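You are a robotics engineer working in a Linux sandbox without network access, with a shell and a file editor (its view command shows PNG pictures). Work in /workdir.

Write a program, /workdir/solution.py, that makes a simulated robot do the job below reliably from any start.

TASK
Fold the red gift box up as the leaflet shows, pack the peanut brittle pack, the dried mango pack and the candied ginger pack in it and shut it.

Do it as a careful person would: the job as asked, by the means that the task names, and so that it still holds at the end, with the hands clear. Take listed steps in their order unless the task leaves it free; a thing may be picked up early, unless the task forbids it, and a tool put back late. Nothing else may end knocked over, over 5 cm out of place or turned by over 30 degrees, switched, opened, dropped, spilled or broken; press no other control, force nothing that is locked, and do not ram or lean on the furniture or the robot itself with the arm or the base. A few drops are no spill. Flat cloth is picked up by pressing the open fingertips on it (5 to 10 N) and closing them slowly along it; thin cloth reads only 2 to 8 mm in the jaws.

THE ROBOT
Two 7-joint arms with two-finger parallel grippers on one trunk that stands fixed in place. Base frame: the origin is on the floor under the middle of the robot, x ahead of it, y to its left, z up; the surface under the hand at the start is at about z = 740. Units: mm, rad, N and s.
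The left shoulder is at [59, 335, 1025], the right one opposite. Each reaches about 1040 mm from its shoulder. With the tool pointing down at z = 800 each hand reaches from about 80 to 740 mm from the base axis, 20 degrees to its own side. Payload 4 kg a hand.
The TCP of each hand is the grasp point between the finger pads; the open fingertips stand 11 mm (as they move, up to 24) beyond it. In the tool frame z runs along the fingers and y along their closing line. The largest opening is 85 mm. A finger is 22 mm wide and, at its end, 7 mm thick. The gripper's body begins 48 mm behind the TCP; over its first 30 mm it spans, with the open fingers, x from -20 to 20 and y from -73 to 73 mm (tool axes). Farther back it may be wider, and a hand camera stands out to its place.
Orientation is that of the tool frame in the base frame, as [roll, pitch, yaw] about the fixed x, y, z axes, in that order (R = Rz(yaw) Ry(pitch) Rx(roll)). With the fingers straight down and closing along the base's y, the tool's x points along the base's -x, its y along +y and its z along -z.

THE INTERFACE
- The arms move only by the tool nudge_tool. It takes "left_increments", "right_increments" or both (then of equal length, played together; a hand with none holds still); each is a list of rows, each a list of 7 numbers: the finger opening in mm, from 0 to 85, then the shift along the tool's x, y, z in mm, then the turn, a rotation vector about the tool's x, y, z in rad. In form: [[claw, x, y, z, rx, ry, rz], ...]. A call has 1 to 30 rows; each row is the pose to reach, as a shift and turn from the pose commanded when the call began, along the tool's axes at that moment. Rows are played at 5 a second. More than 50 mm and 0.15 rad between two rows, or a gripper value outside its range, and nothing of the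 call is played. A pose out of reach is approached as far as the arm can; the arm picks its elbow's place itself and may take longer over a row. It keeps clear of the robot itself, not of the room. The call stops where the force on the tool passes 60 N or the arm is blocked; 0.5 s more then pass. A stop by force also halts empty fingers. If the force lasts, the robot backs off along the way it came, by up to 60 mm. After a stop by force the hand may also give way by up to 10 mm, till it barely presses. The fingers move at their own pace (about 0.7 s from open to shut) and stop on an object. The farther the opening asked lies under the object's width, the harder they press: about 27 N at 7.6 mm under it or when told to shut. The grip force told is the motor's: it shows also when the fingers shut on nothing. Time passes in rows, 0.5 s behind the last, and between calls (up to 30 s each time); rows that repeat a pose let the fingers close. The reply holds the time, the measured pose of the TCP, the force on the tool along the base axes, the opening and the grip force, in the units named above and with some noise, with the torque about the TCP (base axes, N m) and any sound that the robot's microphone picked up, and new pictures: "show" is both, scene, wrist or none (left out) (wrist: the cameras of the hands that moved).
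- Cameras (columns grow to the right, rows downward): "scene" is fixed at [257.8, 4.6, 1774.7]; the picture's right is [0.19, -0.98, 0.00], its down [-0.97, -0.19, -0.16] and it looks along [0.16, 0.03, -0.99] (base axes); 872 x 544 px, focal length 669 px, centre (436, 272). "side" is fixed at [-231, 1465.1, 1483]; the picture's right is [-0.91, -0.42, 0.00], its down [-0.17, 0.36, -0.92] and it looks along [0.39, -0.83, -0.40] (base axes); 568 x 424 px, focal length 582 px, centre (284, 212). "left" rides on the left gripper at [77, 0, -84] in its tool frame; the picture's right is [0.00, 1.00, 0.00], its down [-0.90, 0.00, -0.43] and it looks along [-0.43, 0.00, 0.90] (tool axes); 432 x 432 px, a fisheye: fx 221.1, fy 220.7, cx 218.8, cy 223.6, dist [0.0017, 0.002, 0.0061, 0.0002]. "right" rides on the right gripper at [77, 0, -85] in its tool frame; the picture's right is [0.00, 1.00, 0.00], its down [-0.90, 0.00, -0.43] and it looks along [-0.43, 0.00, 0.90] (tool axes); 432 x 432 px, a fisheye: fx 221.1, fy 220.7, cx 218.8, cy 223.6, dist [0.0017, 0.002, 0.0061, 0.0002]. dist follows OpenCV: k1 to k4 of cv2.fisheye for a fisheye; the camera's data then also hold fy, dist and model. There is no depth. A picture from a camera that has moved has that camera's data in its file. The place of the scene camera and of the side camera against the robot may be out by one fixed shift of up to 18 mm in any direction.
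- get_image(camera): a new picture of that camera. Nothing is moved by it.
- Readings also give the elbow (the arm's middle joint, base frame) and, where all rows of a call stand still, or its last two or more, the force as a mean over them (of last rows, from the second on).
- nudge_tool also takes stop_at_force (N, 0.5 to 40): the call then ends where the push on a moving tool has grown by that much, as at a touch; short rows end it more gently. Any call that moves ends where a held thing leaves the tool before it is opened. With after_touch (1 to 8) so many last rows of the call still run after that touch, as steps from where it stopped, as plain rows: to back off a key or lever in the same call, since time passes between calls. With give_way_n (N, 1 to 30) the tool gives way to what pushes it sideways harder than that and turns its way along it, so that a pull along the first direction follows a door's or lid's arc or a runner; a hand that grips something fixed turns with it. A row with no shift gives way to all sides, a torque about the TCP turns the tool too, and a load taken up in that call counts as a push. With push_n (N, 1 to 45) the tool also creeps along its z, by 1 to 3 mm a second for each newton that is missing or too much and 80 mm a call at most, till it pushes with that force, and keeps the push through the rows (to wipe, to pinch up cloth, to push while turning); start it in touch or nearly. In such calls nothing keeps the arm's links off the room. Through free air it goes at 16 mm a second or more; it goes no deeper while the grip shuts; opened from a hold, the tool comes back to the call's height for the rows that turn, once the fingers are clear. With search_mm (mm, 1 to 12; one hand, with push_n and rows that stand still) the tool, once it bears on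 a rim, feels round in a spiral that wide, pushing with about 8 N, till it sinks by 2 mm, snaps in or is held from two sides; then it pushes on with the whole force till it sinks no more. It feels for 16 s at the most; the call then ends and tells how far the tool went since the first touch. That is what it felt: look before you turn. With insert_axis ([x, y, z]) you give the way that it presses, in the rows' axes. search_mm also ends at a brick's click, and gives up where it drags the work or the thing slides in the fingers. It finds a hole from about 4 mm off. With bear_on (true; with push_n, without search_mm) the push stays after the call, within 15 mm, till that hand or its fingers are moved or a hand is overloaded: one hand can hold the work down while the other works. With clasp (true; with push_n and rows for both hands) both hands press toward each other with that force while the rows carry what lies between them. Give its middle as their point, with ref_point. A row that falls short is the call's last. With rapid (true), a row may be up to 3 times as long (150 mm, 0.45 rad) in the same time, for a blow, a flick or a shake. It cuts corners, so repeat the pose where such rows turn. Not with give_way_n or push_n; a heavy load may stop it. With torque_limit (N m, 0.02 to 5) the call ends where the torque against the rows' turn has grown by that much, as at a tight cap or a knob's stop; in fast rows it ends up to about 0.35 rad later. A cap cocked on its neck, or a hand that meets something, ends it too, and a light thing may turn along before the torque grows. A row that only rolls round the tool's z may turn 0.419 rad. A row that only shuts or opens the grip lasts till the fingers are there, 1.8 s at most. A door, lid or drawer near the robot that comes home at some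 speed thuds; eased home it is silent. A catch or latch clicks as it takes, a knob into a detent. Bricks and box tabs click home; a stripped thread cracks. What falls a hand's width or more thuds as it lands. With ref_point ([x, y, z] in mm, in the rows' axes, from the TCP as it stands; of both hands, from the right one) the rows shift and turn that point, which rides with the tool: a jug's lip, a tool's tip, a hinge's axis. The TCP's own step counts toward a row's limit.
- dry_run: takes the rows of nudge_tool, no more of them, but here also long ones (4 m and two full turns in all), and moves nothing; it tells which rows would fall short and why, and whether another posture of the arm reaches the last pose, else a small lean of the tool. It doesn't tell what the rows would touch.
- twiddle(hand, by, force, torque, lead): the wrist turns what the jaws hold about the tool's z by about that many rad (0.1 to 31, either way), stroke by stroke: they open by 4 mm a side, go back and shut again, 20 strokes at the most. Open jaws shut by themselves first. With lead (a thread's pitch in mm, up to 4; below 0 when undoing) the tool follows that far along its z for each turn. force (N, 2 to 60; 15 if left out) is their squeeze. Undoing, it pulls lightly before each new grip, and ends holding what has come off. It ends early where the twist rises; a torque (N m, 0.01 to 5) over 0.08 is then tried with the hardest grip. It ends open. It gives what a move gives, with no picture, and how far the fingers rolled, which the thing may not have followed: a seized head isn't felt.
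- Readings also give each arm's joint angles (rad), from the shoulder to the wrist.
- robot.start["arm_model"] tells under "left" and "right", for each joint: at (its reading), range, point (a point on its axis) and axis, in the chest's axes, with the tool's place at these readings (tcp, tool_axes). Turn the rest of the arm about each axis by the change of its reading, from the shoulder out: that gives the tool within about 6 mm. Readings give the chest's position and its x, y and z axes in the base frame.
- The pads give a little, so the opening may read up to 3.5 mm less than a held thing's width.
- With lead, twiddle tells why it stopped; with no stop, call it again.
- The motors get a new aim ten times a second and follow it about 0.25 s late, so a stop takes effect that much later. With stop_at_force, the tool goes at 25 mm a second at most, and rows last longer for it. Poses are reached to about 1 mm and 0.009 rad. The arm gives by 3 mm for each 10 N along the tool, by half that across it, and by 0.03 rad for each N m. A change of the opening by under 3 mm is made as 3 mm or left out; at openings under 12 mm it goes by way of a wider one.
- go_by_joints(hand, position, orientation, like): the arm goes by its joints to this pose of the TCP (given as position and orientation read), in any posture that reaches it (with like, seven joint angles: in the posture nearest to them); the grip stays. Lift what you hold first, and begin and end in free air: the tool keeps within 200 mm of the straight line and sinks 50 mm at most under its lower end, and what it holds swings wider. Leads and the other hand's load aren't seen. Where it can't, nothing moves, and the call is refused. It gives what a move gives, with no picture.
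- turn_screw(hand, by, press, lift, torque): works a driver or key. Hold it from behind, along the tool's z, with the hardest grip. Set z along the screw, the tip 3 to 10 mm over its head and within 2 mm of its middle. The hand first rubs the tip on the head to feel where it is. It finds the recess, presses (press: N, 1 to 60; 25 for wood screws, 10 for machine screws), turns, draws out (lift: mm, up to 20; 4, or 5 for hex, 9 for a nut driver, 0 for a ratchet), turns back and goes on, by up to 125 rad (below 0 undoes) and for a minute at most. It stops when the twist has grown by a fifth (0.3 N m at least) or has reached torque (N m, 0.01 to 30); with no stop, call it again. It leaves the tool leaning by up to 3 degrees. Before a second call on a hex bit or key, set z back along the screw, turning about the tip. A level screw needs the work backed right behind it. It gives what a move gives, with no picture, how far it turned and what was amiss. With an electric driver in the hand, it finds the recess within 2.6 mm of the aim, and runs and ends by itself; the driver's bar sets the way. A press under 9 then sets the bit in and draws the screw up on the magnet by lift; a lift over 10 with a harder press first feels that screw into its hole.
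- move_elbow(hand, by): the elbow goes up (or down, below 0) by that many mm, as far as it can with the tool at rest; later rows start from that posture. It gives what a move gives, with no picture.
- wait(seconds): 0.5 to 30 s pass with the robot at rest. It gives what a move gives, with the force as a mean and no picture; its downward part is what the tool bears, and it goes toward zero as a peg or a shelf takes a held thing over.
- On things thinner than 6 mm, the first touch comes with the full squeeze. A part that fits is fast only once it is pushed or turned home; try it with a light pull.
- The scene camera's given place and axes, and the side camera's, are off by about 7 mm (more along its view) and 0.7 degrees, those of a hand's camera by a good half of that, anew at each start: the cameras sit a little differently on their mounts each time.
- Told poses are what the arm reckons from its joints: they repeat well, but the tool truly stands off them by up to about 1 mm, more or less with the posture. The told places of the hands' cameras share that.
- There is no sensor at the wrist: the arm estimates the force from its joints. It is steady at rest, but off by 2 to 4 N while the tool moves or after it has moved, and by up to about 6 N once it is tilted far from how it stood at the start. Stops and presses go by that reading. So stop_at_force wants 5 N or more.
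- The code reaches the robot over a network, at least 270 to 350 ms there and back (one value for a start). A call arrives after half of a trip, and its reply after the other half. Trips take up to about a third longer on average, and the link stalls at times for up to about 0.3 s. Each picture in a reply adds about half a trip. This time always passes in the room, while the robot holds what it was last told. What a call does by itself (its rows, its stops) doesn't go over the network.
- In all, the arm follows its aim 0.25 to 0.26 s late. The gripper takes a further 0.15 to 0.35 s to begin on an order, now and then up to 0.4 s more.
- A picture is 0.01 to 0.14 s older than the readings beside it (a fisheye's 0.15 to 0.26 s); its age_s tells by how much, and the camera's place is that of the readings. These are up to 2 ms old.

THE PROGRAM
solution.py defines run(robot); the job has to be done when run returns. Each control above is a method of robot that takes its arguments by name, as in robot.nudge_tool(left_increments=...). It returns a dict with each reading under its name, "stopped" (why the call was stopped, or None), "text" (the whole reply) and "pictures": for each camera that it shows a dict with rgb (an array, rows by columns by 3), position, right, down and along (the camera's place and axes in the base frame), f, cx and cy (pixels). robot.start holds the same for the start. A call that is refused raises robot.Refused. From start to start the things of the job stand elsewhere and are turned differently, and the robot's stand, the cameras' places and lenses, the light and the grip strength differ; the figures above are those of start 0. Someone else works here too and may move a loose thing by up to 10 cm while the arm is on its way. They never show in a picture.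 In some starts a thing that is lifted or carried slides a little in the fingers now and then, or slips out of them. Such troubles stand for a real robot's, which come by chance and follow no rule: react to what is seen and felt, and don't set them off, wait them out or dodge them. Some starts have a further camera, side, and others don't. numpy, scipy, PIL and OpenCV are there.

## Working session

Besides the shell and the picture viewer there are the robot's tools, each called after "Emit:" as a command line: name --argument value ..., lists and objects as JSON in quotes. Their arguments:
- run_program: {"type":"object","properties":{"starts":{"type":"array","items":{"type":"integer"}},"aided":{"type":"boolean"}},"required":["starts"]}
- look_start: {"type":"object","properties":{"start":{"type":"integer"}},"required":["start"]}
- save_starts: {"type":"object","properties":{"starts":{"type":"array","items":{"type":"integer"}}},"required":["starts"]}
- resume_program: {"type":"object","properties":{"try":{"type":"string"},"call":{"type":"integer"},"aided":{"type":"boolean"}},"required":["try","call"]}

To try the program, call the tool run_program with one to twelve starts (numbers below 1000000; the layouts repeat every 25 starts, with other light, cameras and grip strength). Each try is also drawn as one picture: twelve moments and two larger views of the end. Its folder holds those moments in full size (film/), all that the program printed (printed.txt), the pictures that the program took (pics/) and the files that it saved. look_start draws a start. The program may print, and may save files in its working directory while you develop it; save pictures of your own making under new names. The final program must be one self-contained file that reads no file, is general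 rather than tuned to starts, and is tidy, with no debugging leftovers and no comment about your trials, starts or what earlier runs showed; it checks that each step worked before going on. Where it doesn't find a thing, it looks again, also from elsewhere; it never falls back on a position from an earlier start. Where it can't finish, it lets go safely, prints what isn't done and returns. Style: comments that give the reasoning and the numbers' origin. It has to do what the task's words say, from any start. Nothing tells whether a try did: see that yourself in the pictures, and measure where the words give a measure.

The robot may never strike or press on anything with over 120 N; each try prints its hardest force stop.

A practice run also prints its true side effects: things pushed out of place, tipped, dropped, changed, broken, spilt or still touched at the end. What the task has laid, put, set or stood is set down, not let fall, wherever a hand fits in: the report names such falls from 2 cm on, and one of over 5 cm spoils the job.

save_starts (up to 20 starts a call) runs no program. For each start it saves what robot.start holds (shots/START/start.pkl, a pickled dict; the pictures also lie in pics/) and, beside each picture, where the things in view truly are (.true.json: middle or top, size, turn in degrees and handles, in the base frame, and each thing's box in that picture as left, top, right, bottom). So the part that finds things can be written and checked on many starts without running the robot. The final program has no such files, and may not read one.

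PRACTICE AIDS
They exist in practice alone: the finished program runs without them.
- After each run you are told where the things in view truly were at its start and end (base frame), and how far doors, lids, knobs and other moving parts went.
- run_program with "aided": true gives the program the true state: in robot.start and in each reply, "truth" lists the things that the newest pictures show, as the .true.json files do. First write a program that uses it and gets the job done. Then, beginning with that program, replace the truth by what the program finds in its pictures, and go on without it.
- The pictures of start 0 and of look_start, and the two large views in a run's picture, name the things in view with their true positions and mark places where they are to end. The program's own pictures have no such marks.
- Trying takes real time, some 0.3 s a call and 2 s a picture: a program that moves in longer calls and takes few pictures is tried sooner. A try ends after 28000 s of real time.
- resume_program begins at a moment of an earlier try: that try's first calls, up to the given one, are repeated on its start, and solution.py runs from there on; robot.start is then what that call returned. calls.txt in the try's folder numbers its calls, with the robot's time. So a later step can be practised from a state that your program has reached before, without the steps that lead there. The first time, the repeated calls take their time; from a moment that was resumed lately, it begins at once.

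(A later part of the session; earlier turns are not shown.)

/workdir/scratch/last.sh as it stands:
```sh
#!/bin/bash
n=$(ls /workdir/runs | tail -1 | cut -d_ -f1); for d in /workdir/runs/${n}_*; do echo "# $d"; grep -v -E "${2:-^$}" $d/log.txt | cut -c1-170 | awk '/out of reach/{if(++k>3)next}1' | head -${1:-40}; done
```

Emit:
run_program --starts '[205,209,214,217]' --aided true

```text
start 205: the program ran to its end; ended at 714 s after 335 calls; force stops 0; side effects: none; picture: runs/064_start205/film.png
truly, at the start (base frame, mm): red gift box middle [461.0, 304.0, 741.0], turned 179.0 degrees; peanut brittle pack middle [481.0, -107.0, 758.0], turned -159.0 degrees; red gift box inside top [461.0, 303.0, 743.0], turned 179.0 degrees; dried mango pack middle [508.0, -180.0, 758.0], turned -159.0 degrees; candied ginger pack middle [536.0, -253.0, 758.0], turned -159.0 degrees; red gift box back wall middle [459.0, 206.0, 741.0], turned to -0.0 degrees (shut 90.0, open 0.0); sweets board middle [508.0, -180.0, 744.0], turned -159.0 degrees; red gift box left back ear middle [575.0, 205.0, 741.0], turned to 0.0 degrees (shut 90.0, open 0.0); red gift box left side middle [576.0, 303.0, 741.0], turned to 0.0 degrees (shut 90.0, open 0.0); red gift box lid middle [458.0, 113.0, 741.0], turned to -0.0 degrees (shut 90.0, open 0.0); gift box leaflet middle [749.0, 218.0, 873.0], turned -79.0 degrees; red gift box right back ear middle [344.0, 208.0, 741.0], turned to 0.0 degrees (shut 90.0, open 0.0); red gift box left lid wing middle [563.0, 109.0, 741.0], turned to 0.0 degrees (shut 90.0, open 0.0); red gift box lid flap middle [456.0, 25.0, 741.0], turned to 0.0 degrees (shut 90.0, open 0.0); red gift box right side middle [345.0, 306.0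, 741.0], turned to 0.0 degrees (shut 90.0, open 0.0); red gift box front wall middle [462.0, 403.0, 741.0], turned to -0.0 degrees (shut 90.0, open 0.0)
truly, at the end (base frame, mm): red gift box middle [461.0, 304.0, 741.0], turned 179.0 degrees; peanut brittle pack middle [469.0, 294.0, 753.0], turned -91.0 degrees; red gift box inside top [461.0, 303.0, 743.0], turned 179.0 degrees; dried mango pack middle [511.0, 291.0, 753.0], turned -91.0 degrees; candied ginger pack middle [404.0, 290.0, 753.0], turned -89.0 degrees; red gift box right back ear middle [344.0, 208.0, 742.0], turned to 0.0 degrees (shut 90.0, open 0.0); red gift box right side middle [345.0, 306.0, 741.0], turned to 0.0 degrees (shut 90.0, open 0.0); red gift box back wall middle [459.0, 206.0, 741.0], turned to 0.0 degrees (shut 90.0, open 0.0); sweets board middle [524.0, -195.0, 744.0], turned -163.0 degrees; red gift box right lid wing middle [353.0, 112.0, 742.0], turned to 0.0 degrees (shut 90.0, open 0.0); red gift box lid flap middle [456.0, 25.0, 742.0], turned to -0.0 degrees (shut 90.0, open 0.0); red gift box lid middle [458.0, 113.0, 742.0], turned to -0.0 degrees (shut 90.0, open 0.0); red gift box right front ear middle [347.0, 406.0, 742.0], turned to -0.0 degrees (shut 90.0, open 0.0); red gift box front wall middle [462.0, 403.0, 741.0], turned to -0.0 degrees (shut 90.0, open 0.0); red gift box left back ear middle [575.0, 205.0, 741.0], turned to 0.0 degrees (shut 90.0, open 0.0); red gift box wall top middle [463.0, 430.0, 742.0], turned to -0.0 degrees (shut 90.0, open 0.0)
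truly, parts that move: red gift box back wall turns from 90 (shut) to 0 (open) degrees: -0 at the start, -0 to -0 on the way, 0 at the end; red gift box left back ear turns from 90 (shut) to 0 (open) degrees: 0 at the start, 0 to 0 on the way, 0 at the end; red gift box left side turns from 90 (shut) to 0 (open) degrees: 0 at the start, 0 to 0 on the way, 0 at the end; red gift box lid turns from 90 (shut) to 0 (open) degrees: -0 at the start, -0 to -0 on the way, -0 at the end; red gift box right back ear turns from 90 (shut) to 0 (open) degrees: 0 at the start, 0 to 0 on the way, 0 at the end; red gift box left lid wing turns from 90 (shut) to 0 (open) degrees: 0 at the start, 0 to 0 on the way, 0 at the end; red gift box lid flap turns from 90 (shut) to 0 (open) degrees: 0 at the start, 0 to 0 on the way, -0 at the end; red gift box right side turns from 90 (shut) to 0 (open) degrees: 0 at the start, 0 to 0 on the way, 0 at the end

start 209: the program ran to its end; ended at 1031 s after 425 calls; force stops 0; side effects: gb mango was dropped, not set down; gb brittle was dropped, not set down; peanut brittle pack was let fall 6 cm into its place; dried mango pack was let fall 5 cm into its place; picture: runs/064_start209/film.png
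truly, at the start (base frame, mm): red gift box middle [392.0, 239.0, 741.0], turned 163.0 degrees; peanut brittle pack middle [439.0, -139.0, 758.0], turned -176.0 degrees; red gift box inside top [392.0, 238.0, 743.0], turned 163.0 degrees; dried mango pack middle [444.0, -216.0, 758.0], turned -176.0 degrees; candied ginger pack middle [449.0, -294.0, 758.0], turned -176.0 degrees; gift box leaflet middle [660.0, 81.0, 873.0], turned -99.0 degrees; red gift box left side middle [503.0, 205.0, 741.0], turned to 0.0 degrees (shut 90.0, open 0.0); red gift box left back ear middle [474.0, 112.0, 741.0], turned to 0.0 degrees (shut 90.0, open 0.0); red gift box left front ear middle [532.0, 301.0, 741.0], turned to -0.0 degrees (shut 90.0, open 0.0); red gift box back wall middle [363.0, 146.0, 741.0], turned to -0.0 degrees (shut 90.0, open 0.0); red gift box front wall middle [421.0, 333.0, 741.0], turned to -0.0 degrees (shut 90.0, open 0.0); sweets board middle [444.0, -216.0, 744.0], turned -176.0 degrees; red gift box left lid wing middle [436.0, 23.0, 741.0], turned to 0.0 degrees (shut 90.0, open 0.0); red gift box wall top middle [430.0, 360.0, 741.0], turned to -0.0 degrees (shut 90.0, open 0.0); red gift box inner wall middle [437.0, 385.0, 741.0], turned to 0.0 degrees (shut 90.0, open 0.0); red gift box lid middle [336.0, 57.0, 741.0], turned to -0.0 degrees (shut 90.0, open 0.0)
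truly, at the end (base frame, mm): red gift box middle [392.0, 239.0, 741.0], turned 163.0 degrees; peanut brittle pack middle [471.0, -398.0, 750.0], turned -162.0 degrees; red gift box inside top [392.0, 238.0, 743.0], turned 163.0 degrees; dried mango pack middle [439.0, -360.0, 750.0], turned -163.0 degrees; candied ginger pack middle [435.0, 217.0, 753.0], turned 73.0 degrees; red gift box right lid wing middle [235.0, 85.0, 741.0], turned to 0.0 degrees (shut 90.0, open 0.0); red gift box right back ear middle [253.0, 180.0, 742.0], turned to 0.0 degrees (shut 90.0, open 0.0); red gift box lid middle [336.0, 57.0, 741.0], turned to -0.0 degrees (shut 90.0, open 0.0); red gift box back wall middle [363.0, 146.0, 742.0], turned to 0.0 degrees (shut 90.0, open 0.0); red gift box lid flap middle [310.0, -28.0, 741.0], turned to 0.0 degrees (shut 90.0, open 0.0); red gift box right side middle [282.0, 274.0, 742.0], turned to 0.0 degrees (shut 90.0, open 0.0); red gift box left lid wing middle [436.0, 23.0, 741.0], turned to 0.0 degrees (shut 90.0, open 0.0); red gift box left back ear middle [474.0, 112.0, 742.0], turned to 0.0 degrees (shut 90.0, open 0.0); red gift box inner wall middle [437.0, 385.0, 742.0], turned to -0.0 degrees (shut 90.0, open 0.0); red gift box right front ear middle [312.0, 369.0, 742.0], turned to 0.0 degrees (shut 90.0, open 0.0); red gift box wall top middle [430.0, 360.0, 742.0], turned to -0.0 degrees (shut 90.0, open 0.0)
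truly, parts that move: red gift box left side turns from 90 (shut) to 0 (open) degrees: 0 at the start, 0 to 0 on the way, 0 at the end; red gift box left back ear turns from 90 (shut) to 0 (open) degrees: 0 at the start, 0 to 0 on the way, 0 at the end; red gift box left front ear turns from 90 (shut) to 0 (open) degrees: -0 at the start, -0 to -0 on the way, 0 at the end; red gift box back wall turns from 90 (shut) to 0 (open) degrees: -0 at the start, -0 to -0 on the way, 0 at the end; red gift box front wall turns from 90 (shut) to 0 (open) degrees: -0 at the start, -0 to -0 on the way, 0 at the end; red gift box left lid wing turns from 90 (shut) to 0 (open) degrees: 0 at the start, 0 to 0 on the way, 0 at the end; red gift box wall top turns from 90 (shut) to 0 (open) degrees: -0 at the start, -0 to -0 on the way, -0 at the end; red gift box inner wall turns from 90 (shut) to 0 (open) degrees: 0 at the start, 0 to 0 on the way, -0 at the end

start 214: the program ran to its end; ended at 869 s after 405 calls; force stops 0; side effects: peanut brittle pack was let fall 4 cm into its place; picture: runs/064_start214/film.png
truly, at the start (base frame, mm): red gift box middle [436.0, 214.0, 741.0], turned 160.0 degrees; peanut brittle pack middle [365.0, -211.0, 758.0], turned -83.0 degrees; red gift box inside top [435.0, 213.0, 743.0], turned 160.0 degrees; dried mango pack middle [442.0, -201.0, 758.0], turned -83.0 degrees; candied ginger pack middle [520.0, -191.0, 758.0], turned -83.0 degrees; sweets board middle [442.0, -201.0, 744.0], turned -83.0 degrees; red gift box left lid wing middle [469.0, -4.0, 741.0], turned to 0.0 degrees (shut 90.0, open 0.0); red gift box front wall middle [469.0, 307.0, 741.0], turned to -0.0 degrees (shut 90.0, open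 0.0); red gift box lid flap middle [341.0, -49.0, 741.0], turned to 0.0 degrees (shut 90.0, open 0.0); red gift box wall top middle [478.0, 333.0, 741.0], turned to -0.0 degrees (shut 90.0, open 0.0); red gift box inner wall middle [487.0, 358.0, 741.0], turned to -0.0 degrees (shut 90.0, open 0.0); red gift box left front ear middle [578.0, 269.0, 741.0], turned to -0.0 degrees (shut 90.0, open 0.0); red gift box left side middle [545.0, 175.0, 741.0], turned to 0.0 degrees (shut 90.0, open 0.0); red gift box right front ear middle [361.0, 347.0, 741.0], turned to -0.0 degrees (shut 90.0, open 0.0); red gift box right side middle [327.0, 253.0, 741.0], turned to -0.0 degrees (shut 90.0, open 0.0); red gift box back wall middle [403.0, 122.0, 741.0], turned to -0.0 degrees (shut 90.0, open 0.0)
truly, at the end (base frame, mm): red gift box middle [436.0, 214.0, 741.0], turned 160.0 degrees; peanut brittle pack middle [469.0, -207.0, 758.0], turned -82.0 degrees; red gift box inside top [435.0, 213.0, 743.0], turned 160.0 degrees; dried mango pack middle [476.0, 190.0, 753.0], turned -109.0 degrees; candied ginger pack middle [533.0, -190.0, 758.0], turned -82.0 degrees; sweets board middle [442.0, -201.0, 744.0], turned -83.0 degrees; red gift box lid flap middle [341.0, -49.0, 741.0], turned to 0.0 degrees (shut 90.0, open 0.0); red gift box left lid wing middle [469.0, -4.0, 741.0], turned to 0.0 degrees (shut 90.0, open 0.0); red gift box inner wall middle [487.0, 358.0, 742.0], turned to -0.0 degrees (shut 90.0, open 0.0); red gift box right front ear middle [361.0, 347.0, 741.0], turned to -0.0 degrees (shut 90.0, open 0.0); red gift box wall top middle [478.0, 333.0, 742.0], turned to -0.0 degrees (shut 90.0, open 0.0); red gift box front wall middle [469.0, 307.0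, 742.0], turned to 0.0 degrees (shut 90.0, open 0.0); red gift box lid middle [371.0, 34.0, 741.0], turned to -0.0 degrees (shut 90.0, open 0.0); red gift box left back ear middle [512.0, 83.0, 742.0], turned to 0.0 degrees (shut 90.0, open 0.0); red gift box right side middle [327.0, 253.0, 742.0], turned to 0.0 degrees (shut 90.0, open 0.0); red gift box left front ear middle [578.0, 269.0, 742.0], turned to 0.0 degrees (shut 90.0, open 0.0)
truly, parts that move: red gift box left lid wing turns from 90 (shut) to 0 (open) degrees: 0 at the start, 0 to 0 on the way, 0 at the end; red gift box front wall turns from 90 (shut) to 0 (open) degrees: -0 at the start, -0 to -0 on the way, 0 at the end; red gift box lid flap turns from 90 (shut) to 0 (open) degrees: 0 at the start, 0 to 0 on the way, 0 at the end; red gift box wall top turns from 90 (shut) to 0 (open) degrees: -0 at the start, -0 to -0 on the way, -0 at the end; red gift box inner wall turns from 90 (shut) to 0 (open) degrees: -0 at the start, -0 to -0 on the way, -0 at the end; red gift box left front ear turns from 90 (shut) to 0 (open) degrees: -0 at the start, -0 to -0 on the way, 0 at the end; red gift box left side turns from 90 (shut) to 0 (open) degrees: 0 at the start, 0 to 0 on the way, 0 at the end; red gift box right front ear turns from 90 (shut) to 0 (open) degrees: -0 at the start, -0 to -0 on the way, -0 at the end

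start 217: the program ran to its end; ended at 1129 s after 499 calls; force stops 0; side effects: none; picture: runs/064_start217/film.png
truly, at the start (base frame, mm): red gift box middle [434.0, 312.0, 741.0], turned 169.0 degrees; peanut brittle pack middle [491.0, -106.0, 758.0], turned 114.0 degrees; red gift box inside top [433.0, 310.0, 743.0], turned 169.0 degrees; dried mango pack middle [420.0, -138.0, 758.0], turned 114.0 degrees; candied ginger pack middle [349.0, -171.0, 758.0], turned 114.0 degrees; sweets board middle [420.0, -138.0, 744.0], turned 114.0 degrees; red gift box front wall middle [453.0, 409.0, 741.0], turned to -0.0 degrees (shut 90.0, open 0.0); red gift box left front ear middle [566.0, 388.0, 741.0], turned to -0.0 degrees (shut 90.0, open 0.0); red gift box wall top middle [458.0, 435.0, 741.0], turned to -0.0 degrees (shut 90.0, open 0.0); red gift box left side middle [547.0, 290.0, 741.0], turned to 0.0 degrees (shut 90.0, open 0.0); red gift box inner wall middle [463.0, 462.0, 741.0], turned to 0.0 degrees (shut 90.0, open 0.0); red gift box back wall middle [415.0, 216.0, 741.0], turned to -0.0 degrees (shut 90.0, open 0.0); red gift box left back ear middle [529.0, 194.0, 741.0], turned to 0.0 degrees (shut 90.0, open 0.0); red gift box right front ear middle [339.0, 432.0, 741.0], turned to -0.0 degrees (shut 90.0, open 0.0); red gift box lid flap middle [381.0, 37.0, 741.0], turned to 0.0 degrees (shut 90.0, open 0.0); red gift box right side middle [320.0, 334.0, 741.0], turned to 0.0 degrees (shut 90.0, open 0.0)
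truly, at the end (base frame, mm): red gift box middle [434.0, 312.0, 741.0], turned 169.0 degrees; peanut brittle pack middle [432.0, 297.0, 764.0], turned 78.0 degrees; red gift box inside top [434.0, 310.0, 743.0], turned 169.0 degrees; dried mango pack middle [376.0, 314.0, 753.0], turned -99.0 degrees; candied ginger pack middle [480.0, 294.0, 753.0], turned 78.0 degrees; sweets board middle [426.0, -132.0, 744.0], turned 114.0 degrees; red gift box inner wall middle [463.0, 462.0, 742.0], turned to -0.0 degrees (shut 90.0, open 0.0); red gift box lid flap middle [381.0, 37.0, 741.0], turned to -0.0 degrees (shut 90.0, open 0.0); red gift box wall top middle [458.0, 435.0, 742.0], turned to -0.0 degrees (shut 90.0, open 0.0); red gift box right front ear middle [339.0, 432.0, 742.0], turned to -0.0 degrees (shut 90.0, open 0.0); red gift box front wall middle [453.0, 409.0, 742.0], turned to 0.0 degrees (shut 90.0, open 0.0); red gift box right lid wing middle [294.0, 141.0, 742.0], turned to -0.0 degrees (shut 90.0, open 0.0); red gift box lid middle [397.0, 124.0, 742.0], turned to -0.0 degrees (shut 90.0, open 0.0); red gift box left front ear middle [566.0, 388.0, 742.0], turned to 0.0 degrees (shut 90.0, open 0.0); red gift box right side middle [320.0, 334.0, 742.0], turned to 0.0 degrees (shut 90.0, open 0.0); red gift box left lid wing middle [500.0, 101.0, 742.0], turned to 0.0 degrees (shut 90.0, open 0.0)
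truly, parts that move: red gift box front wall turns from 90 (shut) to 0 (open) degrees: -0 at the start, -0 to -0 on the way, 0 at the end; red gift box left front ear turns from 90 (shut) to 0 (open) degrees: -0 at the start, -0 to -0 on the way, 0 at the end; red gift box wall top turns from 90 (shut) to 0 (open) degrees: -0 at the start, -0 to -0 on the way, -0 at the end; red gift box left side turns from 90 (shut) to 0 (open) degrees: 0 at the start, 0 to 0 on the way, 0 at the end; red gift box inner wall turns from 90 (shut) to 0 (open) degrees: 0 at the start, 0 to 0 on the way, -0 at the end; red gift box back wall turns from 90 (shut) to 0 (open) degrees: -0 at the start, -0 to -0 on the way, 0 at the end; red gift box left back ear turns from 90 (shut) to 0 (open) degrees: 0 at the start, 0 to 0 on the way, 0 at the end; red gift box right front ear turns from 90 (shut) to 0 (open) degrees: -0 at the start, -0 to -0 on the way, -0 at the end
```

```bash
cd /workdir; scratch/last.sh 60 '^ c[0-9]+ t|STOP c[0-9]+ drag|^box'
```

```text
# /workdir/runs/064_start205
c25 0 3 p z18 t0 P0.78 | d z18 t0 P0.81 | c z18 t0 P0.73
packing: DROP
c45 0 3 p z18 t0 P0.77 | d z18 t0 P0.80 | c z18 t0 P0.71
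drag [-12  16   0]
c59 0 3 p z18 t0 P0.77 | d z18 t0 P0.80 | c z18 t0 P0.72
packing: DROP
c79 0 3 p z18 t0 P0.79 | d z25 t17 P0.77 e[-7, 2, 6] y0 | c z18 t0 P0.71
packing: DROP
c111 0 2 p z18 t0 P0.62 e[1, -1, -5] y6 | d z38 t0 B0.75 e[-18, -3, 14] y-1 | c z18 t0 MISSED
packing: the pack is not in the fingers
c140 0 2 p z18 t0 P0.76 | d z38 t0 P0.68 | c z18 t0 P0.68 e[18, -8, 21] y2
packing: DROP
c162 0 3 p z18 t0 P0.80 | d z25 t17 P0.72 | c z18 t0 P0.68
drag [ -4 -12   0]
c176 0 3 p z18 t0 P0.79 | d z24 t16 P0.73 | c z18 t0 P0.74
packing: DROP
c208 0 2 p z18 t0 P0.64 | d z38 t0 B0.61 e[13, 11, 13] y9 | c z18 t0 MISSED
packing: the pack is not where it was seen
c232 0 1 p z18 t0 P0.63 | d z38 t0 MISSED | c z18 t0 MISSED
  STOP c238 carry 3 (right hand): the held thing left the tool
packing: stopped in row 3 (right hand): the held thing left the tool
  STOP c239 put_down 1 (right hand): the force on the tool changed by as much as 
c251 0 3 p z18 t0 P0.78 | d z17 t7 P0.73 | c z18 t0 P0.70
c276 1 2 p z18 t0 P0.75 | d[49, -12, 13] t0 P*0.94 | c z18 t0 P0.71
drag [-8 12  0]
c290 1 2 p z18 t0 P0.73 | d[49, -12, 13] t0 P*0.94 | c z18 t0 P0.71
c313 2 1 p[-13, -8, 13] t0 P*0.92 | d[49, -12, 13] t0 P*0.93 | c z18 t0 P0.67 e[-5, -2, 5] y1
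c335 3 0 p[9, -9, 13] t0 P*0.81 | d[51, -12, 13] t0 P*0.91 | c[-56, -14, 13] t0 P*0.95
placed [([-56., -15.,  21.]), ([ 52., -12.,  22.]), ([ 9., -9., 22.])]
end c335 t714 elbow (485.8, 'pick') end 788.0
# /workdir/runs/064_start209
c25 0 3 p z18 t0 P0.82 | d z18 t0 P0.83 | c z18 t0 P0.75
  STOP c32 carry 4 (right hand): the held thing left the tool
packing: stopped in row 4 (right hand): the held thing left the tool
c44 0 3 p z18 t0 P0.79 | d z18 t0 P0.81 | c z18 t0 P0.75
drag [0 8 0]
c58 0 3 p z18 t0 P0.79 | d z18 t0 P0.82 | c z18 t0 P0.75
packing: DROP
c78 0 3 p z10 t180 MISSED | d z18 t0 P0.83 | c z18 t0 P0.77
packing: the pack is not where it was seen
c90 0 3 p z10 t180 MISSED | d z18 t0 P0.82 | c z18 t0 P0.77
packing: the pack is not where it was seen
c118 0 3 p z10 t180 U0.98 | d z18 t0 P0.83 | c z18 t0 P0.79
  STOP c125 carry 1 (right hand): the held thing left the tool
packing: stopped in row 1 (right hand): the held thing left the tool
c137 0 3 p z10 t180 MISSED | d z18 t0 P0.84 | c z18 t0 P0.75
packing: the pack is not where it was seen
c161 0 3 p z10 t180 U0.98 | d z18 t0 P0.84 | c z18 t0 P0.78
packing: DROP
c189 0 3 p z10 t180 MISSED | d z10 t180 MISSED | c z18 t0 P0.84
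packing: the pack is not where it was seen
c209 0 3 p z10 t180 MISSED | d z10 t180 MISSED | c z18 t0 P0.84
packing: the pack is not where it was seen
c233 0 2 p z10 t180 MISSED | d z10 t180 MISSED | c z18 t0 P0.85
packing: the pack is not where it was seen
c259 0 2 p z10 t180 MISSED | d z10 t180 MISSED | c z18 t0 P0.84
packing: the pack is not where it was seen
c283 0 1 p z10 t180 MISSED | d z10 t180 MISSED | c z18 t0 P0.84
c320 1 1 p z10 t180 MISSED | d z10 t180 MISSED | c[48, -8, 13] t0 P*0.96
packing: the pack is not where it was seen
c346 1 2 p z10 t180 MISSED | d z10 t180 MISSED | c[48, -8, 13] t0 P*0.96
packing: the pack is not where it was seen
c372 1 1 p z10 t180 MISSED | d z10 t180 MISSED | c[48, -8, 13] t0 P*0.96
packing: the pack is not where it was seen
c396 1 1 p z10 t180 MISSED | d z10 t180 MISSED | c[48, -8, 13] t0 P*0.97
packing: the pack is not where it was seen
c423 1 1 p z10 t180 MISSED | d z10 t180 MISSED | c[48, -8, 13] t0 P*0.97
packing: the pack is not where it was seen
FAILED Failed('packing')
end c425 t1030 elbow (428.1, 'left_away') end 737.0
# /workdir/runs/064_start214
c25 0 3 p z18 t0 P0.81 | d z18 t0 P0.87 | c z18 t0 P0.84 e[0, 0, -6] y0
packing: DROP
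c45 0 3 p z18 t0 P0.82 | d z18 t0 P0.85 | c z18 t0 P0.85 e[0, 0, -6] y0
drag [-16   0   0]
c59 0 3 p z18 t0 P0.80 | d z18 t0 P0.86 | c z18 t0 P0.83 e[0, 1, -6] y0
packing: DROP
c79 0 3 p z18 t0 P0.78 | d z18 t0 P0.84 | c z18 t0 P0.83 e[0, 0, -4] y0
drag [-16   0   0]
c93 0 3 p z18 t0 P0.78 | d z18 t0 P0.87 | c z18 t0 P0.84 e[0, 1, -6] y0
packing: DROP
c121 0 3 p z29 t90 MISSED | d z18 t0 P0.88 | c z18 t0 P0.75 e[-1, 2, -6] y0
  STOP c125 pick 1 (right hand): the force on the tool changed by as much as 
packing: a jaw has come down on something
c136 0 3 p z18 t0 P0.74 e[0, 1, -11] y0 | d z18 t0 P0.85 e[0, -1, -5] y-0 | c z18 t0 P0.76 e[-1, 3, -9] y1
drag [-20   0   0]
c150 0 3 p z18 t0 P0.79 e[-1, 0, -6] y0 | d z18 t0 P0.88 | c z18 t0 P0.75 e[-1, 3, -10] y1
packing: DROP
c182 0 3 p z18 t0 B0.82 e[1, -12, 6] y9 | d z38 t0 P0.70 | c z18 t0 P0.70 e[18, -16, 16] y10
packing: the pack is not where it was seen
c206 0 2 p z18 t0 MISSED | d z38 t0 P0.69 | c z18 t0 P0.69 e[17, -16, 17] y9
packing: the pack is not where it was seen
c230 0 3 p z18 t0 B0.83 e[-2, -9, 7] y5 | d z38 t0 P0.69 | c z18 t0 P0.69 e[17, -16, 17] y9
packing: the pack is not where it was seen
c254 0 3 p z18 t0 B0.81 e[-1, -9, 6] y6 | d z38 t0 P0.68 | c z18 t0 P0.68 e[17, -16, 17] y10
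packing: the pack is not where it was seen
c280 0 3 p z18 t0 B0.79 e[-2, -9, 7] y6 | d z38 t0 P0.69 | c z18 t0 P0.69 e[18, -16, 17] y10
packing: the pack is not where it was seen
c306 0 3 p z18 t0 B0.81 e[-2, -10, 6] y5 | d z38 t0 P0.67 e[-1, 1, -5] y1 | c z18 t0 P0.67 e[17, -16, 15] y9
packing: the pack is not where it was seen
c330 0 3 p z18 t0 B0.82 e[-1, -9, 6] y5 | d z38 t0 P0.70 e[0, 1, -5] y1 | c z18 t0 P0.70 e[18, -16, 15] y9
packing: the pack is not where it was seen
c354 0 3 p z18 t0 MISSED | d z38 t0 P0.69 | c z18 t0 P0.60 e[-1, 5, -17] y10
packing: the pack is not where it was seen
c378 0 3 p z18 t0 MISSED | d z38 t0 P0.69 e[0, 1, -5] y1 | c z18 t0 P0.69 e[18, -16, 15] y9
c401 1 2 p z18 t0 P0.71 | d[47, -8, 13] t0 P*0.93 | c z18 t0 P0.72 e[1, 1, -4] y1
drag [-24   0   0]
FAILED Failed('packing')
end c405 t869 elbow (447.0, 'pick') end 740.0
# /workdir/runs/064_start217
c25 0 3 p z18 t0 P0.77 | d z18 t0 P0.84 | c z18 t0 P0.82
packing: DROP
c57 0 3 p z29 t90 MISSED | d z18 t0 P0.78 | c z18 t0 P0.77 e[1, -1, 4] y-1
packing: the pack is not where it was seen
c81 0 3 p z29 t90 B0.82 e[3, -3, 2] y5 | d z18 t0 P0.79 | c z18 t0 P0.76 e[0, -1, 7] y-1
drag [24  4  0]
c107 0 3 p z29 t90 B0.79 | d z18 t0 P0.79 | c z18 t0 P0.76 e[0, -1, 8] y-1
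packing: DROP
c139 0 2 p z29 t90 B0.85 e[5, -2, -8] y3 | d z10 t180 MISSED | c z18 t0 P0.72 e[2, -1, 12] y-1
drag [-16  -4   0]
c165 0 2 p z29 t90 B0.84 e[5, -2, -9] y2 | d z10 t180 MISSED | c z18 t0 P0.78 e[0, -3, 8] y-1
c200 1 1 p z29 t90 B0.94 e[1, 0, -6] y1 | d z10 t180 MISSED | c[47, -8, 13] t0 P*0.95
c236 2 1 p[-15, -15, 24] t90 E*0.99 | d z10 t180 U0.82 | c[47, -8, 13] t0 P*0.95
c277 2 1 p[1, -15, 24] t90 MISSED | d[-57, -9, 13] t180 U*0.99 | c[47, -8, 13] t0 P*0.93
  STOP c279 make_place 1 (left hand): the force on the tool changed by as much as w
packing: stopped in row 1 (left hand): the force on the tool changed by as much as was asked
c302 2 1 p[1, -14, 24] t90 MISSED | d[-57, -8, 13] t180 U*0.99 | c[48, -7, 13] t0 P*0.94
  STOP c304 make_place 1 (left hand): the force on the tool changed by as much as w
packing: stopped in row 1 (left hand): the force on the tool changed by as much as was asked
c327 2 1 p[1, -15, 24] t90 MISSED | d[-57, -9, 13] t180 U*0.99 | c[48, -8, 13] t0 P*0.93
  STOP c329 make_place 1 (left hand): the force on the tool changed by as much as w
packing: stopped in row 1 (left hand): the force on the tool changed by as much as was asked
c352 2 1 p[2, -15, 24] t90 MISSED | d[-57, -9, 13] t180 U*0.99 | c[48, -8, 13] t0 P*0.94 e[0, -1, -4] y0
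  STOP c354 make_place 1 (left hand): the force on the tool changed by as much as w
packing: stopped in row 1 (left hand): the force on the tool changed by as much as was asked
c377 2 1 p[2, -15, 24] t90 MISSED | d[-57, -9, 13] t180 U*0.99 | c[49, -7, 13] t0 P*0.93 e[0, -1, -4] y0
  STOP c379 make_place 1 (left hand): the force on the tool changed by as much as w
packing: stopped in row 1 (left hand): the force on the tool changed by as much as was asked
c402 2 1 p[1, -15, 24] t90 MISSED | d[-57, -9, 13] t180 U*0.99 | c[49, -8, 13] t0 P*0.93 e[0, -1, -4] y0
packing: the pack is not where it was seen
c426 2 1 p[2, -15, 24] t90 MISSED | d[-56, -9, 13] t180 U*0.99 | c[49, -7, 13] t0 P*0.93
  STOP c428 make_place 1 (left hand): the force on the tool changed by as much as w
packing: stopped in row 1 (left hand): the force on the tool changed by as much as was asked
c451 2 1 p[2, -15, 24] t90 MISSED | d[-57, -9, 13] t180 U*0.99 | c[49, -9, 13] t0 P*0.93
packing: the pack is not where it was seen
c475 2 0 p[2, -15, 24] t90 MISSED | d[-57, -9, 13] t180 U*0.99 | c[49, -8, 13] t0 P*0.94 e[0, -1, -4] y1
packing: no pack was found
c497 2 1 p[2, -15, 24] t90 MISSED | d[-57, -9, 13] t180 U*0.99 | c[49, -8, 13] t0 P*0.93
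packing: the pack is not where it was seen
FAILED Failed('packing')
end c499 t1129 elbow (481.2, 'hover') end 788.0
```

```bash
cd /workdir && wc -l src/*.py dev/final_059.py && ls dev scratch | head -100 && diff -r dev/src_059 src | wc -l
```

```text
    42 src/a_head.py
    61 src/b_card.py
   175 src/c_vision.py
   218 src/d_packs.py
   143 src/e_arms.py
   242 src/f_job.py
   219 src/g_fold.py
   266 src/h_pack.py
   196 src/i_lid.py
  1446 dev/final_059.py
  3008 total
dev:
e1.py
e2.py
e3.py
e4.py
e5.py
e6.py
e7.py
e8.py
exp.py
exp2.py
exp3.py
exp4.py
exp5.py
final_057.py
final_059.py
from_run.py
lib0.py
lib1.py
lib2.py
src_037
src_044
src_048
src_049
src_050
src_054
src_057
src_057a
src_059
src_pre039
steps1.py
steps2.py
wrap.py

scratch:
a.png
build.sh
cal.pkl
cam.py
chroma.py
dd.py
dpics.py
ends.py
evin.py
evlook.py
evpack.py
evslack.py
evtumb.py
kin.py
last.sh
lay.py
lay0.pkl
lay1.pkl
lay10.pkl
lay11.pkl
lay12.pkl
lay13.pkl
lay14.pkl
lay15.pkl
lay16.pkl
lay17.pkl
lay18.pkl
lay19.pkl
lay2.pkl
lay20.pkl
lay21.pkl
lay22.pkl
lay23.pkl
lay24.pkl
lay3.pkl
lay4.pkl
lay5.pkl
lay6.pkl
lay7.pkl
lay8.pkl
lay9.pkl
lookstat.py
m.png
masks.py
minima.py
mock.py
mont.py
ov.py
packpics.py
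pics.py
pk.py
posture.py
relook.py
speck.py
stock3.py
stock4.py
sub.py
swing.py
t1.py
t48.png
t48.py
top.py
unaided.py
unused.py
250
```

```bash
cd /workdir && cat src/d_packs.py
```

```text
def grid(xs, ys, z):
    return np.stack([*np.meshgrid(xs, ys, indexing='ij'), np.full((len(xs), len(ys)), z)], -1)


class TableMap:
    """How far each spot of the table is from its edges and from the things that stand on it."""
    CELL, XS, YS = 3, np.arange(100, 900, 3), np.arange(-700, 900, 3)

    def __init__(self, views, blank):
        cells = grid(self.XS, self.YS, TABLE)
        green = np.any([view.sample(view.green, cells) > 0.5 for view in views], axis=0).astype(np.uint8)
        under = np.zeros_like(green)
        for face in blank.to_room(folded(blank.angles)):
            cv2.fillConvexPoly(under, self.index(face)[:, ::-1].copy(), 1)
        under = cv2.dilate(under, np.ones((5, 5)))
        _, parts = cv2.connectedComponents(cv2.morphologyEx(green | under, cv2.MORPH_OPEN, np.ones((5, 5))))
        free = parts == parts[tuple(self.index(blank.pose))]
        # The blank may overhang the near edge, so that edge is continued straight from where it shows.
        first = free.argmax(0)
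        shows = free.any(0) & (under[first, np.arange(len(first))] == 0)
        line = least_squares(lambda p: np.polyval(p, self.YS[shows]) - self.XS[first[shows]],
                             [0, np.median(self.XS[first[shows]])], loss='cauchy', f_scale=3).x
        self.yaw = -np.degrees(np.arctan(line[0]))
        free &= cells[..., 0] > np.polyval(line, cells[..., 1]) - self.CELL / 2
        free = cv2.morphologyEx(free.astype(np.uint8), cv2.MORPH_CLOSE, np.ones((3, 3)))
        self.left_end = np.median([self.YS[np.nonzero(row)[0][-1]] for row in free if row.any()])
        inward, outward = (cv2.distanceTransform(m, cv2.DIST_L2, 5) for m in (free, 1 - free))
        self.room = (inward - outward) * self.CELL

    def index(self, points):
        cell = np.round((points[..., :2] - [self.XS[0], self.YS[0]]) / self.CELL).astype(np.int32)
        return np.clip(cell, 0, [len(self.XS) - 1, len(self.YS) - 1]).astype(np.int32)

    def clearance(self, points):
        cell = self.index(points)
        return self.room[cell[..., 0], cell[..., 1]]


def within(values, half):
    """1 inside +-half and 0 outside, with an edge about as soft as the pictures' edges."""
    return np.clip((half - np.abs(values)) / 2.5 + 0.5, 0, 1)


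class Pack:
    """A pack, known by its white label. top: the middle of its top face; axes: length, width, up."""
    LENGTH, WIDTH, HEIGHT = 105, 42, 20       # all three packs measure the same
    FACE = grid(np.arange(-58, 58.1, 2), np.arange(-26, 26.1, 1), 0)

    def __init__(self, top, yaw, tilt=(0, 0)):
        self.top, self.yaw, self.tilt = np.array(top, float), yaw, np.array(tilt, float)
        self.score = self.paleness = 0

    @property
    def axes(self):
        return turn(UP, self.yaw) @ turn([*self.tilt, 0], 1)

    def top_face(self):
        """Points all over its top, at most 7 apart."""
        points = grid(np.linspace(-0.5, 0.5, 16) * self.LENGTH, np.linspace(-0.5, 0.5, 7) * self.WIDTH, 0)
        return points.reshape(-1, 3) @ self.axes.T + self.top

    @classmethod
    def outline(cls, points, eye):
        """Which points of the top's plane show the pack, its sides included, to an eye in the pack's frame."""
        hits = [points + (points - eye) * depth / eye[2] for depth in np.linspace(0, cls.HEIGHT, 5)]
        return np.max([within(hit[..., 0], cls.LENGTH / 2) * within(hit[..., 1], cls.WIDTH / 2) for hit in hits], axis=0)

    @classmethod
    def parts(cls, points, eye=np.array([0, 0, 1e6])):
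        """The wrapper, the label (55 long) and its two red stripes."""
        label = within(points[..., 0], 27.5) * within(points[..., 1], cls.WIDTH / 2)
        return cls.outline(points, eye), label, label * within(np.abs(points[..., 1]) - 17.3, 1.6)

    def image(self, view):
        return view.rgb

    def explain(self, view):
        """The colours of the ground and of each part that match the view best, and what they leave over."""
        axes = self.axes
        seen = view.sample(self.image(view), self.FACE @ axes.T + self.top).reshape(self.FACE[..., 0].size, -1)
        parts = [part.ravel() for part in self.parts(self.FACE, (view.picture['position'] - self.top) @ axes)]
        parts = np.array([np.ones(len(seen)), *parts]).T
        steps = np.linalg.lstsq(parts, seen, rcond=None)[0]
        grain = 6 * np.sqrt(seen.size)                # so that a plain area counts as unexplained
        left_over = np.r_[(seen - parts @ steps).ravel(), grain]
        return steps.cumsum(0), left_over / np.hypot(np.linalg.norm(seen - seen.mean(0)), grain)

    def misfit(self, views):
        return np.concatenate([self.explain(view)[1] for view in views])

    def looks_right(self, views):
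        ground, wrapper, label, stripes = np.log(np.maximum(self.explain(views[-1])[0], 0) + 8)
        self.paleness = wrapper[1] - label[1]
        white = np.ptp(label) < 0.45 and label[0] > label[1] - 0.11 and label[2] > ground[2] + 0.15
        yellow = wrapper[0] - wrapper[2] > label[0] - label[2] and wrapper[0] > label[0] - 0.6
        return white and yellow and stripes[0] - stripes[1] > label[0] - label[1] + 0.04 and stripes[0] > label[0] - 0.6

    def fitted(self, views):
        """A copy that matches the views best. Its score is the correlation, or 0 if the colours are wrong."""
        def moved(change):
            change = change - 10                      # counting from 10 gives the solver a scale
            return type(self)(self.top + change[:3], self.yaw + change[3], self.tilt + change[4:])

        def residuals(change):
            # Most packs lie flat, so a tilt has to be borne out by the pictures.
            return np.r_[moved(change).misfit(views), 0.015 * moved(change).tilt]

        pack = moved(least_squares(residuals, np.full(6, 10.0), diff_step=0.04, ftol=1e-3, max_nfev=25).x)
        if pack.looks_right(views):
            pack.score = np.sqrt(max(1 - (pack.misfit(views) ** 2).sum() / len(views), 0))
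        return pack

    def refitted(self, views):
        """A stripe can be matched to the wrong edge, which spoils the height. So the fit is begun anew along
        the last view's line of sight: on the table, on the board (8 thick), on another pack and on the box's walls."""
        sight = self.top - views[-1].picture['position']
        guesses = [type(self)(self.top + sight * (TABLE + self.HEIGHT + rise - self.top[2]) / sight[2], self.yaw)
                   for rise in (2, 8, 25, 50)]
        return max((guess.fitted(views) for guess in [self, *guesses]), key=lambda pack: pack.score)


class UpsideDown(Pack):
    """A pack that has slipped and fallen so that it shows no label. It is known by its outline."""
    FACE = grid(np.arange(-64, 64.1, 2), np.arange(-40, 40.1, 2), 0)

    @classmethod
    def parts(cls, points, eye):
        return [cls.outline(points, eye)]

    @staticmethod
    def mask(view):
        return view.wrapper

    def image(self, view):
        return cv2.blur(self.mask(view) * np.float32(255), (3, 3))

    def looks_right(self, views):
        return all(self.explain(view)[0][1] > 180 for view in views)


class OnEdge(UpsideDown):
    """A pack that has fallen on one of its long sides. So it still fits under the lid."""
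    WIDTH, HEIGHT = 20, 42


class OnEdgeOnBoard(OnEdge):
    """The board has a wrapper's colour, so there the outline is that of the speckles."""

    @staticmethod
    def mask(view):
        return view.speckled


def find_packs(views):
    """All packs that the last view shows; the other views serve to tell how high they lie."""
    view, cell = views[-1], 2.0
    below = on_plane(view, np.array([[0, -0.2, 0.98]]), TABLE)[0]
    span = min(1.3 * (view.picture['position'][2] - TABLE), 360)
    cells = grid(*(np.arange(c - span, c + span, cell) for c in below[:2]), TABLE + 26)
    plan = view.sample(view.rgb[..., 2], cells)       # the labels stand out most in blue
    patch = grid(*[np.arange(-56, 57, cell)] * 2, 0)
    yaws, scores = np.arange(-90, 90, 7.5), []
    for yaw in yaws:
        points = patch @ turn(UP, yaw)
        mask = ((np.abs(points[..., 0]) < 50) & (np.abs(points[..., 1]) < 28)).astype(np.float32)
        wanted = np.tensordot([0.45, 0.55, -0.45], Pack.parts(points), 1).astype(np.float32)
        wanted = mask * (wanted - wanted[mask > 0].mean())
        mean, square, product = (cv2.filter2D(image, -1, kernel / mask.sum()) for image, kernel in
                                 ((plan, mask), (plan ** 2, mask), (plan, wanted / wanted[mask > 0].std())))
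        scores.append(product / np.sqrt(np.maximum(square - mean ** 2, 0) + 100))     # 100: ignore plain areas
    best, which, packs = np.max(scores, axis=0), np.argmax(scores, axis=0), []
    for _ in range(8):
        at = np.unravel_index(best.argmax(), best.shape)
        if best[at] < 0.45:
            break
        best[np.linalg.norm(cells - cells[at], axis=2) < 30] = 0
        # Along the line of sight the pack may lie on the table, on the board or on another pack.
        sight, yaw = cells[at] - view.picture['position'], yaws[which[at]]
        guesses = [Pack(cells[at] + sight * rise / sight[2] + turn(UP, yaw) @ [shift, 0, 0], yaw)
                   for rise in range(-6, 37, 6) for shift in (-20, 0, 20)]
        pack = min(guesses, key=lambda guess: (guess.misfit(views) ** 2).sum()).fitted(views)
        if pack.score > 0.45:
            pack = pack.refitted(views)
        if pack.score > 0.6 and 10 < pack.top[2] - TABLE < 90:
            packs.append(pack)
    kept = []
    for pack in sorted(packs, key=lambda pack: -pack.score):
        if not any((np.abs((pack.top - other.top) @ other.axes) < [70, 32, 16]).all() for other in kept):
            kept.append(pack)                         # two packs cannot take up the same room
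    return kept


def find_tumbled(views, allowed, kinds=(OnEdge, UpsideDown)):
    """A pack without a label, in a list of one or none. allowed(points): where it may be."""
    below = on_plane(views[-1], np.array([[0, -0.2, 0.98]]), TABLE)[0]
    cells = grid(*(np.arange(c - 250, c + 250, 2.0) for c in below[:2]), TABLE + 28)
    plan = np.min([view.sample(kinds[0].mask(view), cells) for view in views], axis=0) * allowed(cells)
    # Opening by 14 mm takes away the card's cut edges.
    count, parts = cv2.connectedComponents(cv2.morphologyEx((plan > 0.5).astype(np.uint8), cv2.MORPH_OPEN, np.ones((7, 7))))
    fits = []
    for part in range(1, count):
        points = cells[parts == part][:, :2]
        if 250 < len(points) < 2000:                  # at 4 mm2 a cell, its faces cover 525 and 1100
            length = np.linalg.svd(points - points.mean(0), full_matrices=False)[2][0]
            fits += [kind([*points.mean(0), TABLE + kind.HEIGHT + 2], np.degrees(np.arctan2(*length[::-1]))).fitted(views)
                     for kind in kinds]
    fits = [fit for fit in fits if fit.score > 0.6 and -8 < fit.top[2] - fit.HEIGHT - TABLE < 32]
    return sorted(fits, key=lambda fit: -fit.score)[:1]


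def find_board(*views):
    """The middle of the packs as they lie together on their board, or None. Look-alikes stand alone."""
    packs = find_packs(views)
    groups = [[other for other in packs if np.linalg.norm(other.top - pack.top) < 175
               and abs(wrap(other.yaw - pack.yaw, 180)) < 25] for pack in packs]
    group = max(groups, key=lambda group: sum(pack.score for pack in group), default=[])
    return np.mean([pack.top for pack in group], axis=0) if len(group) > 1 else None
```

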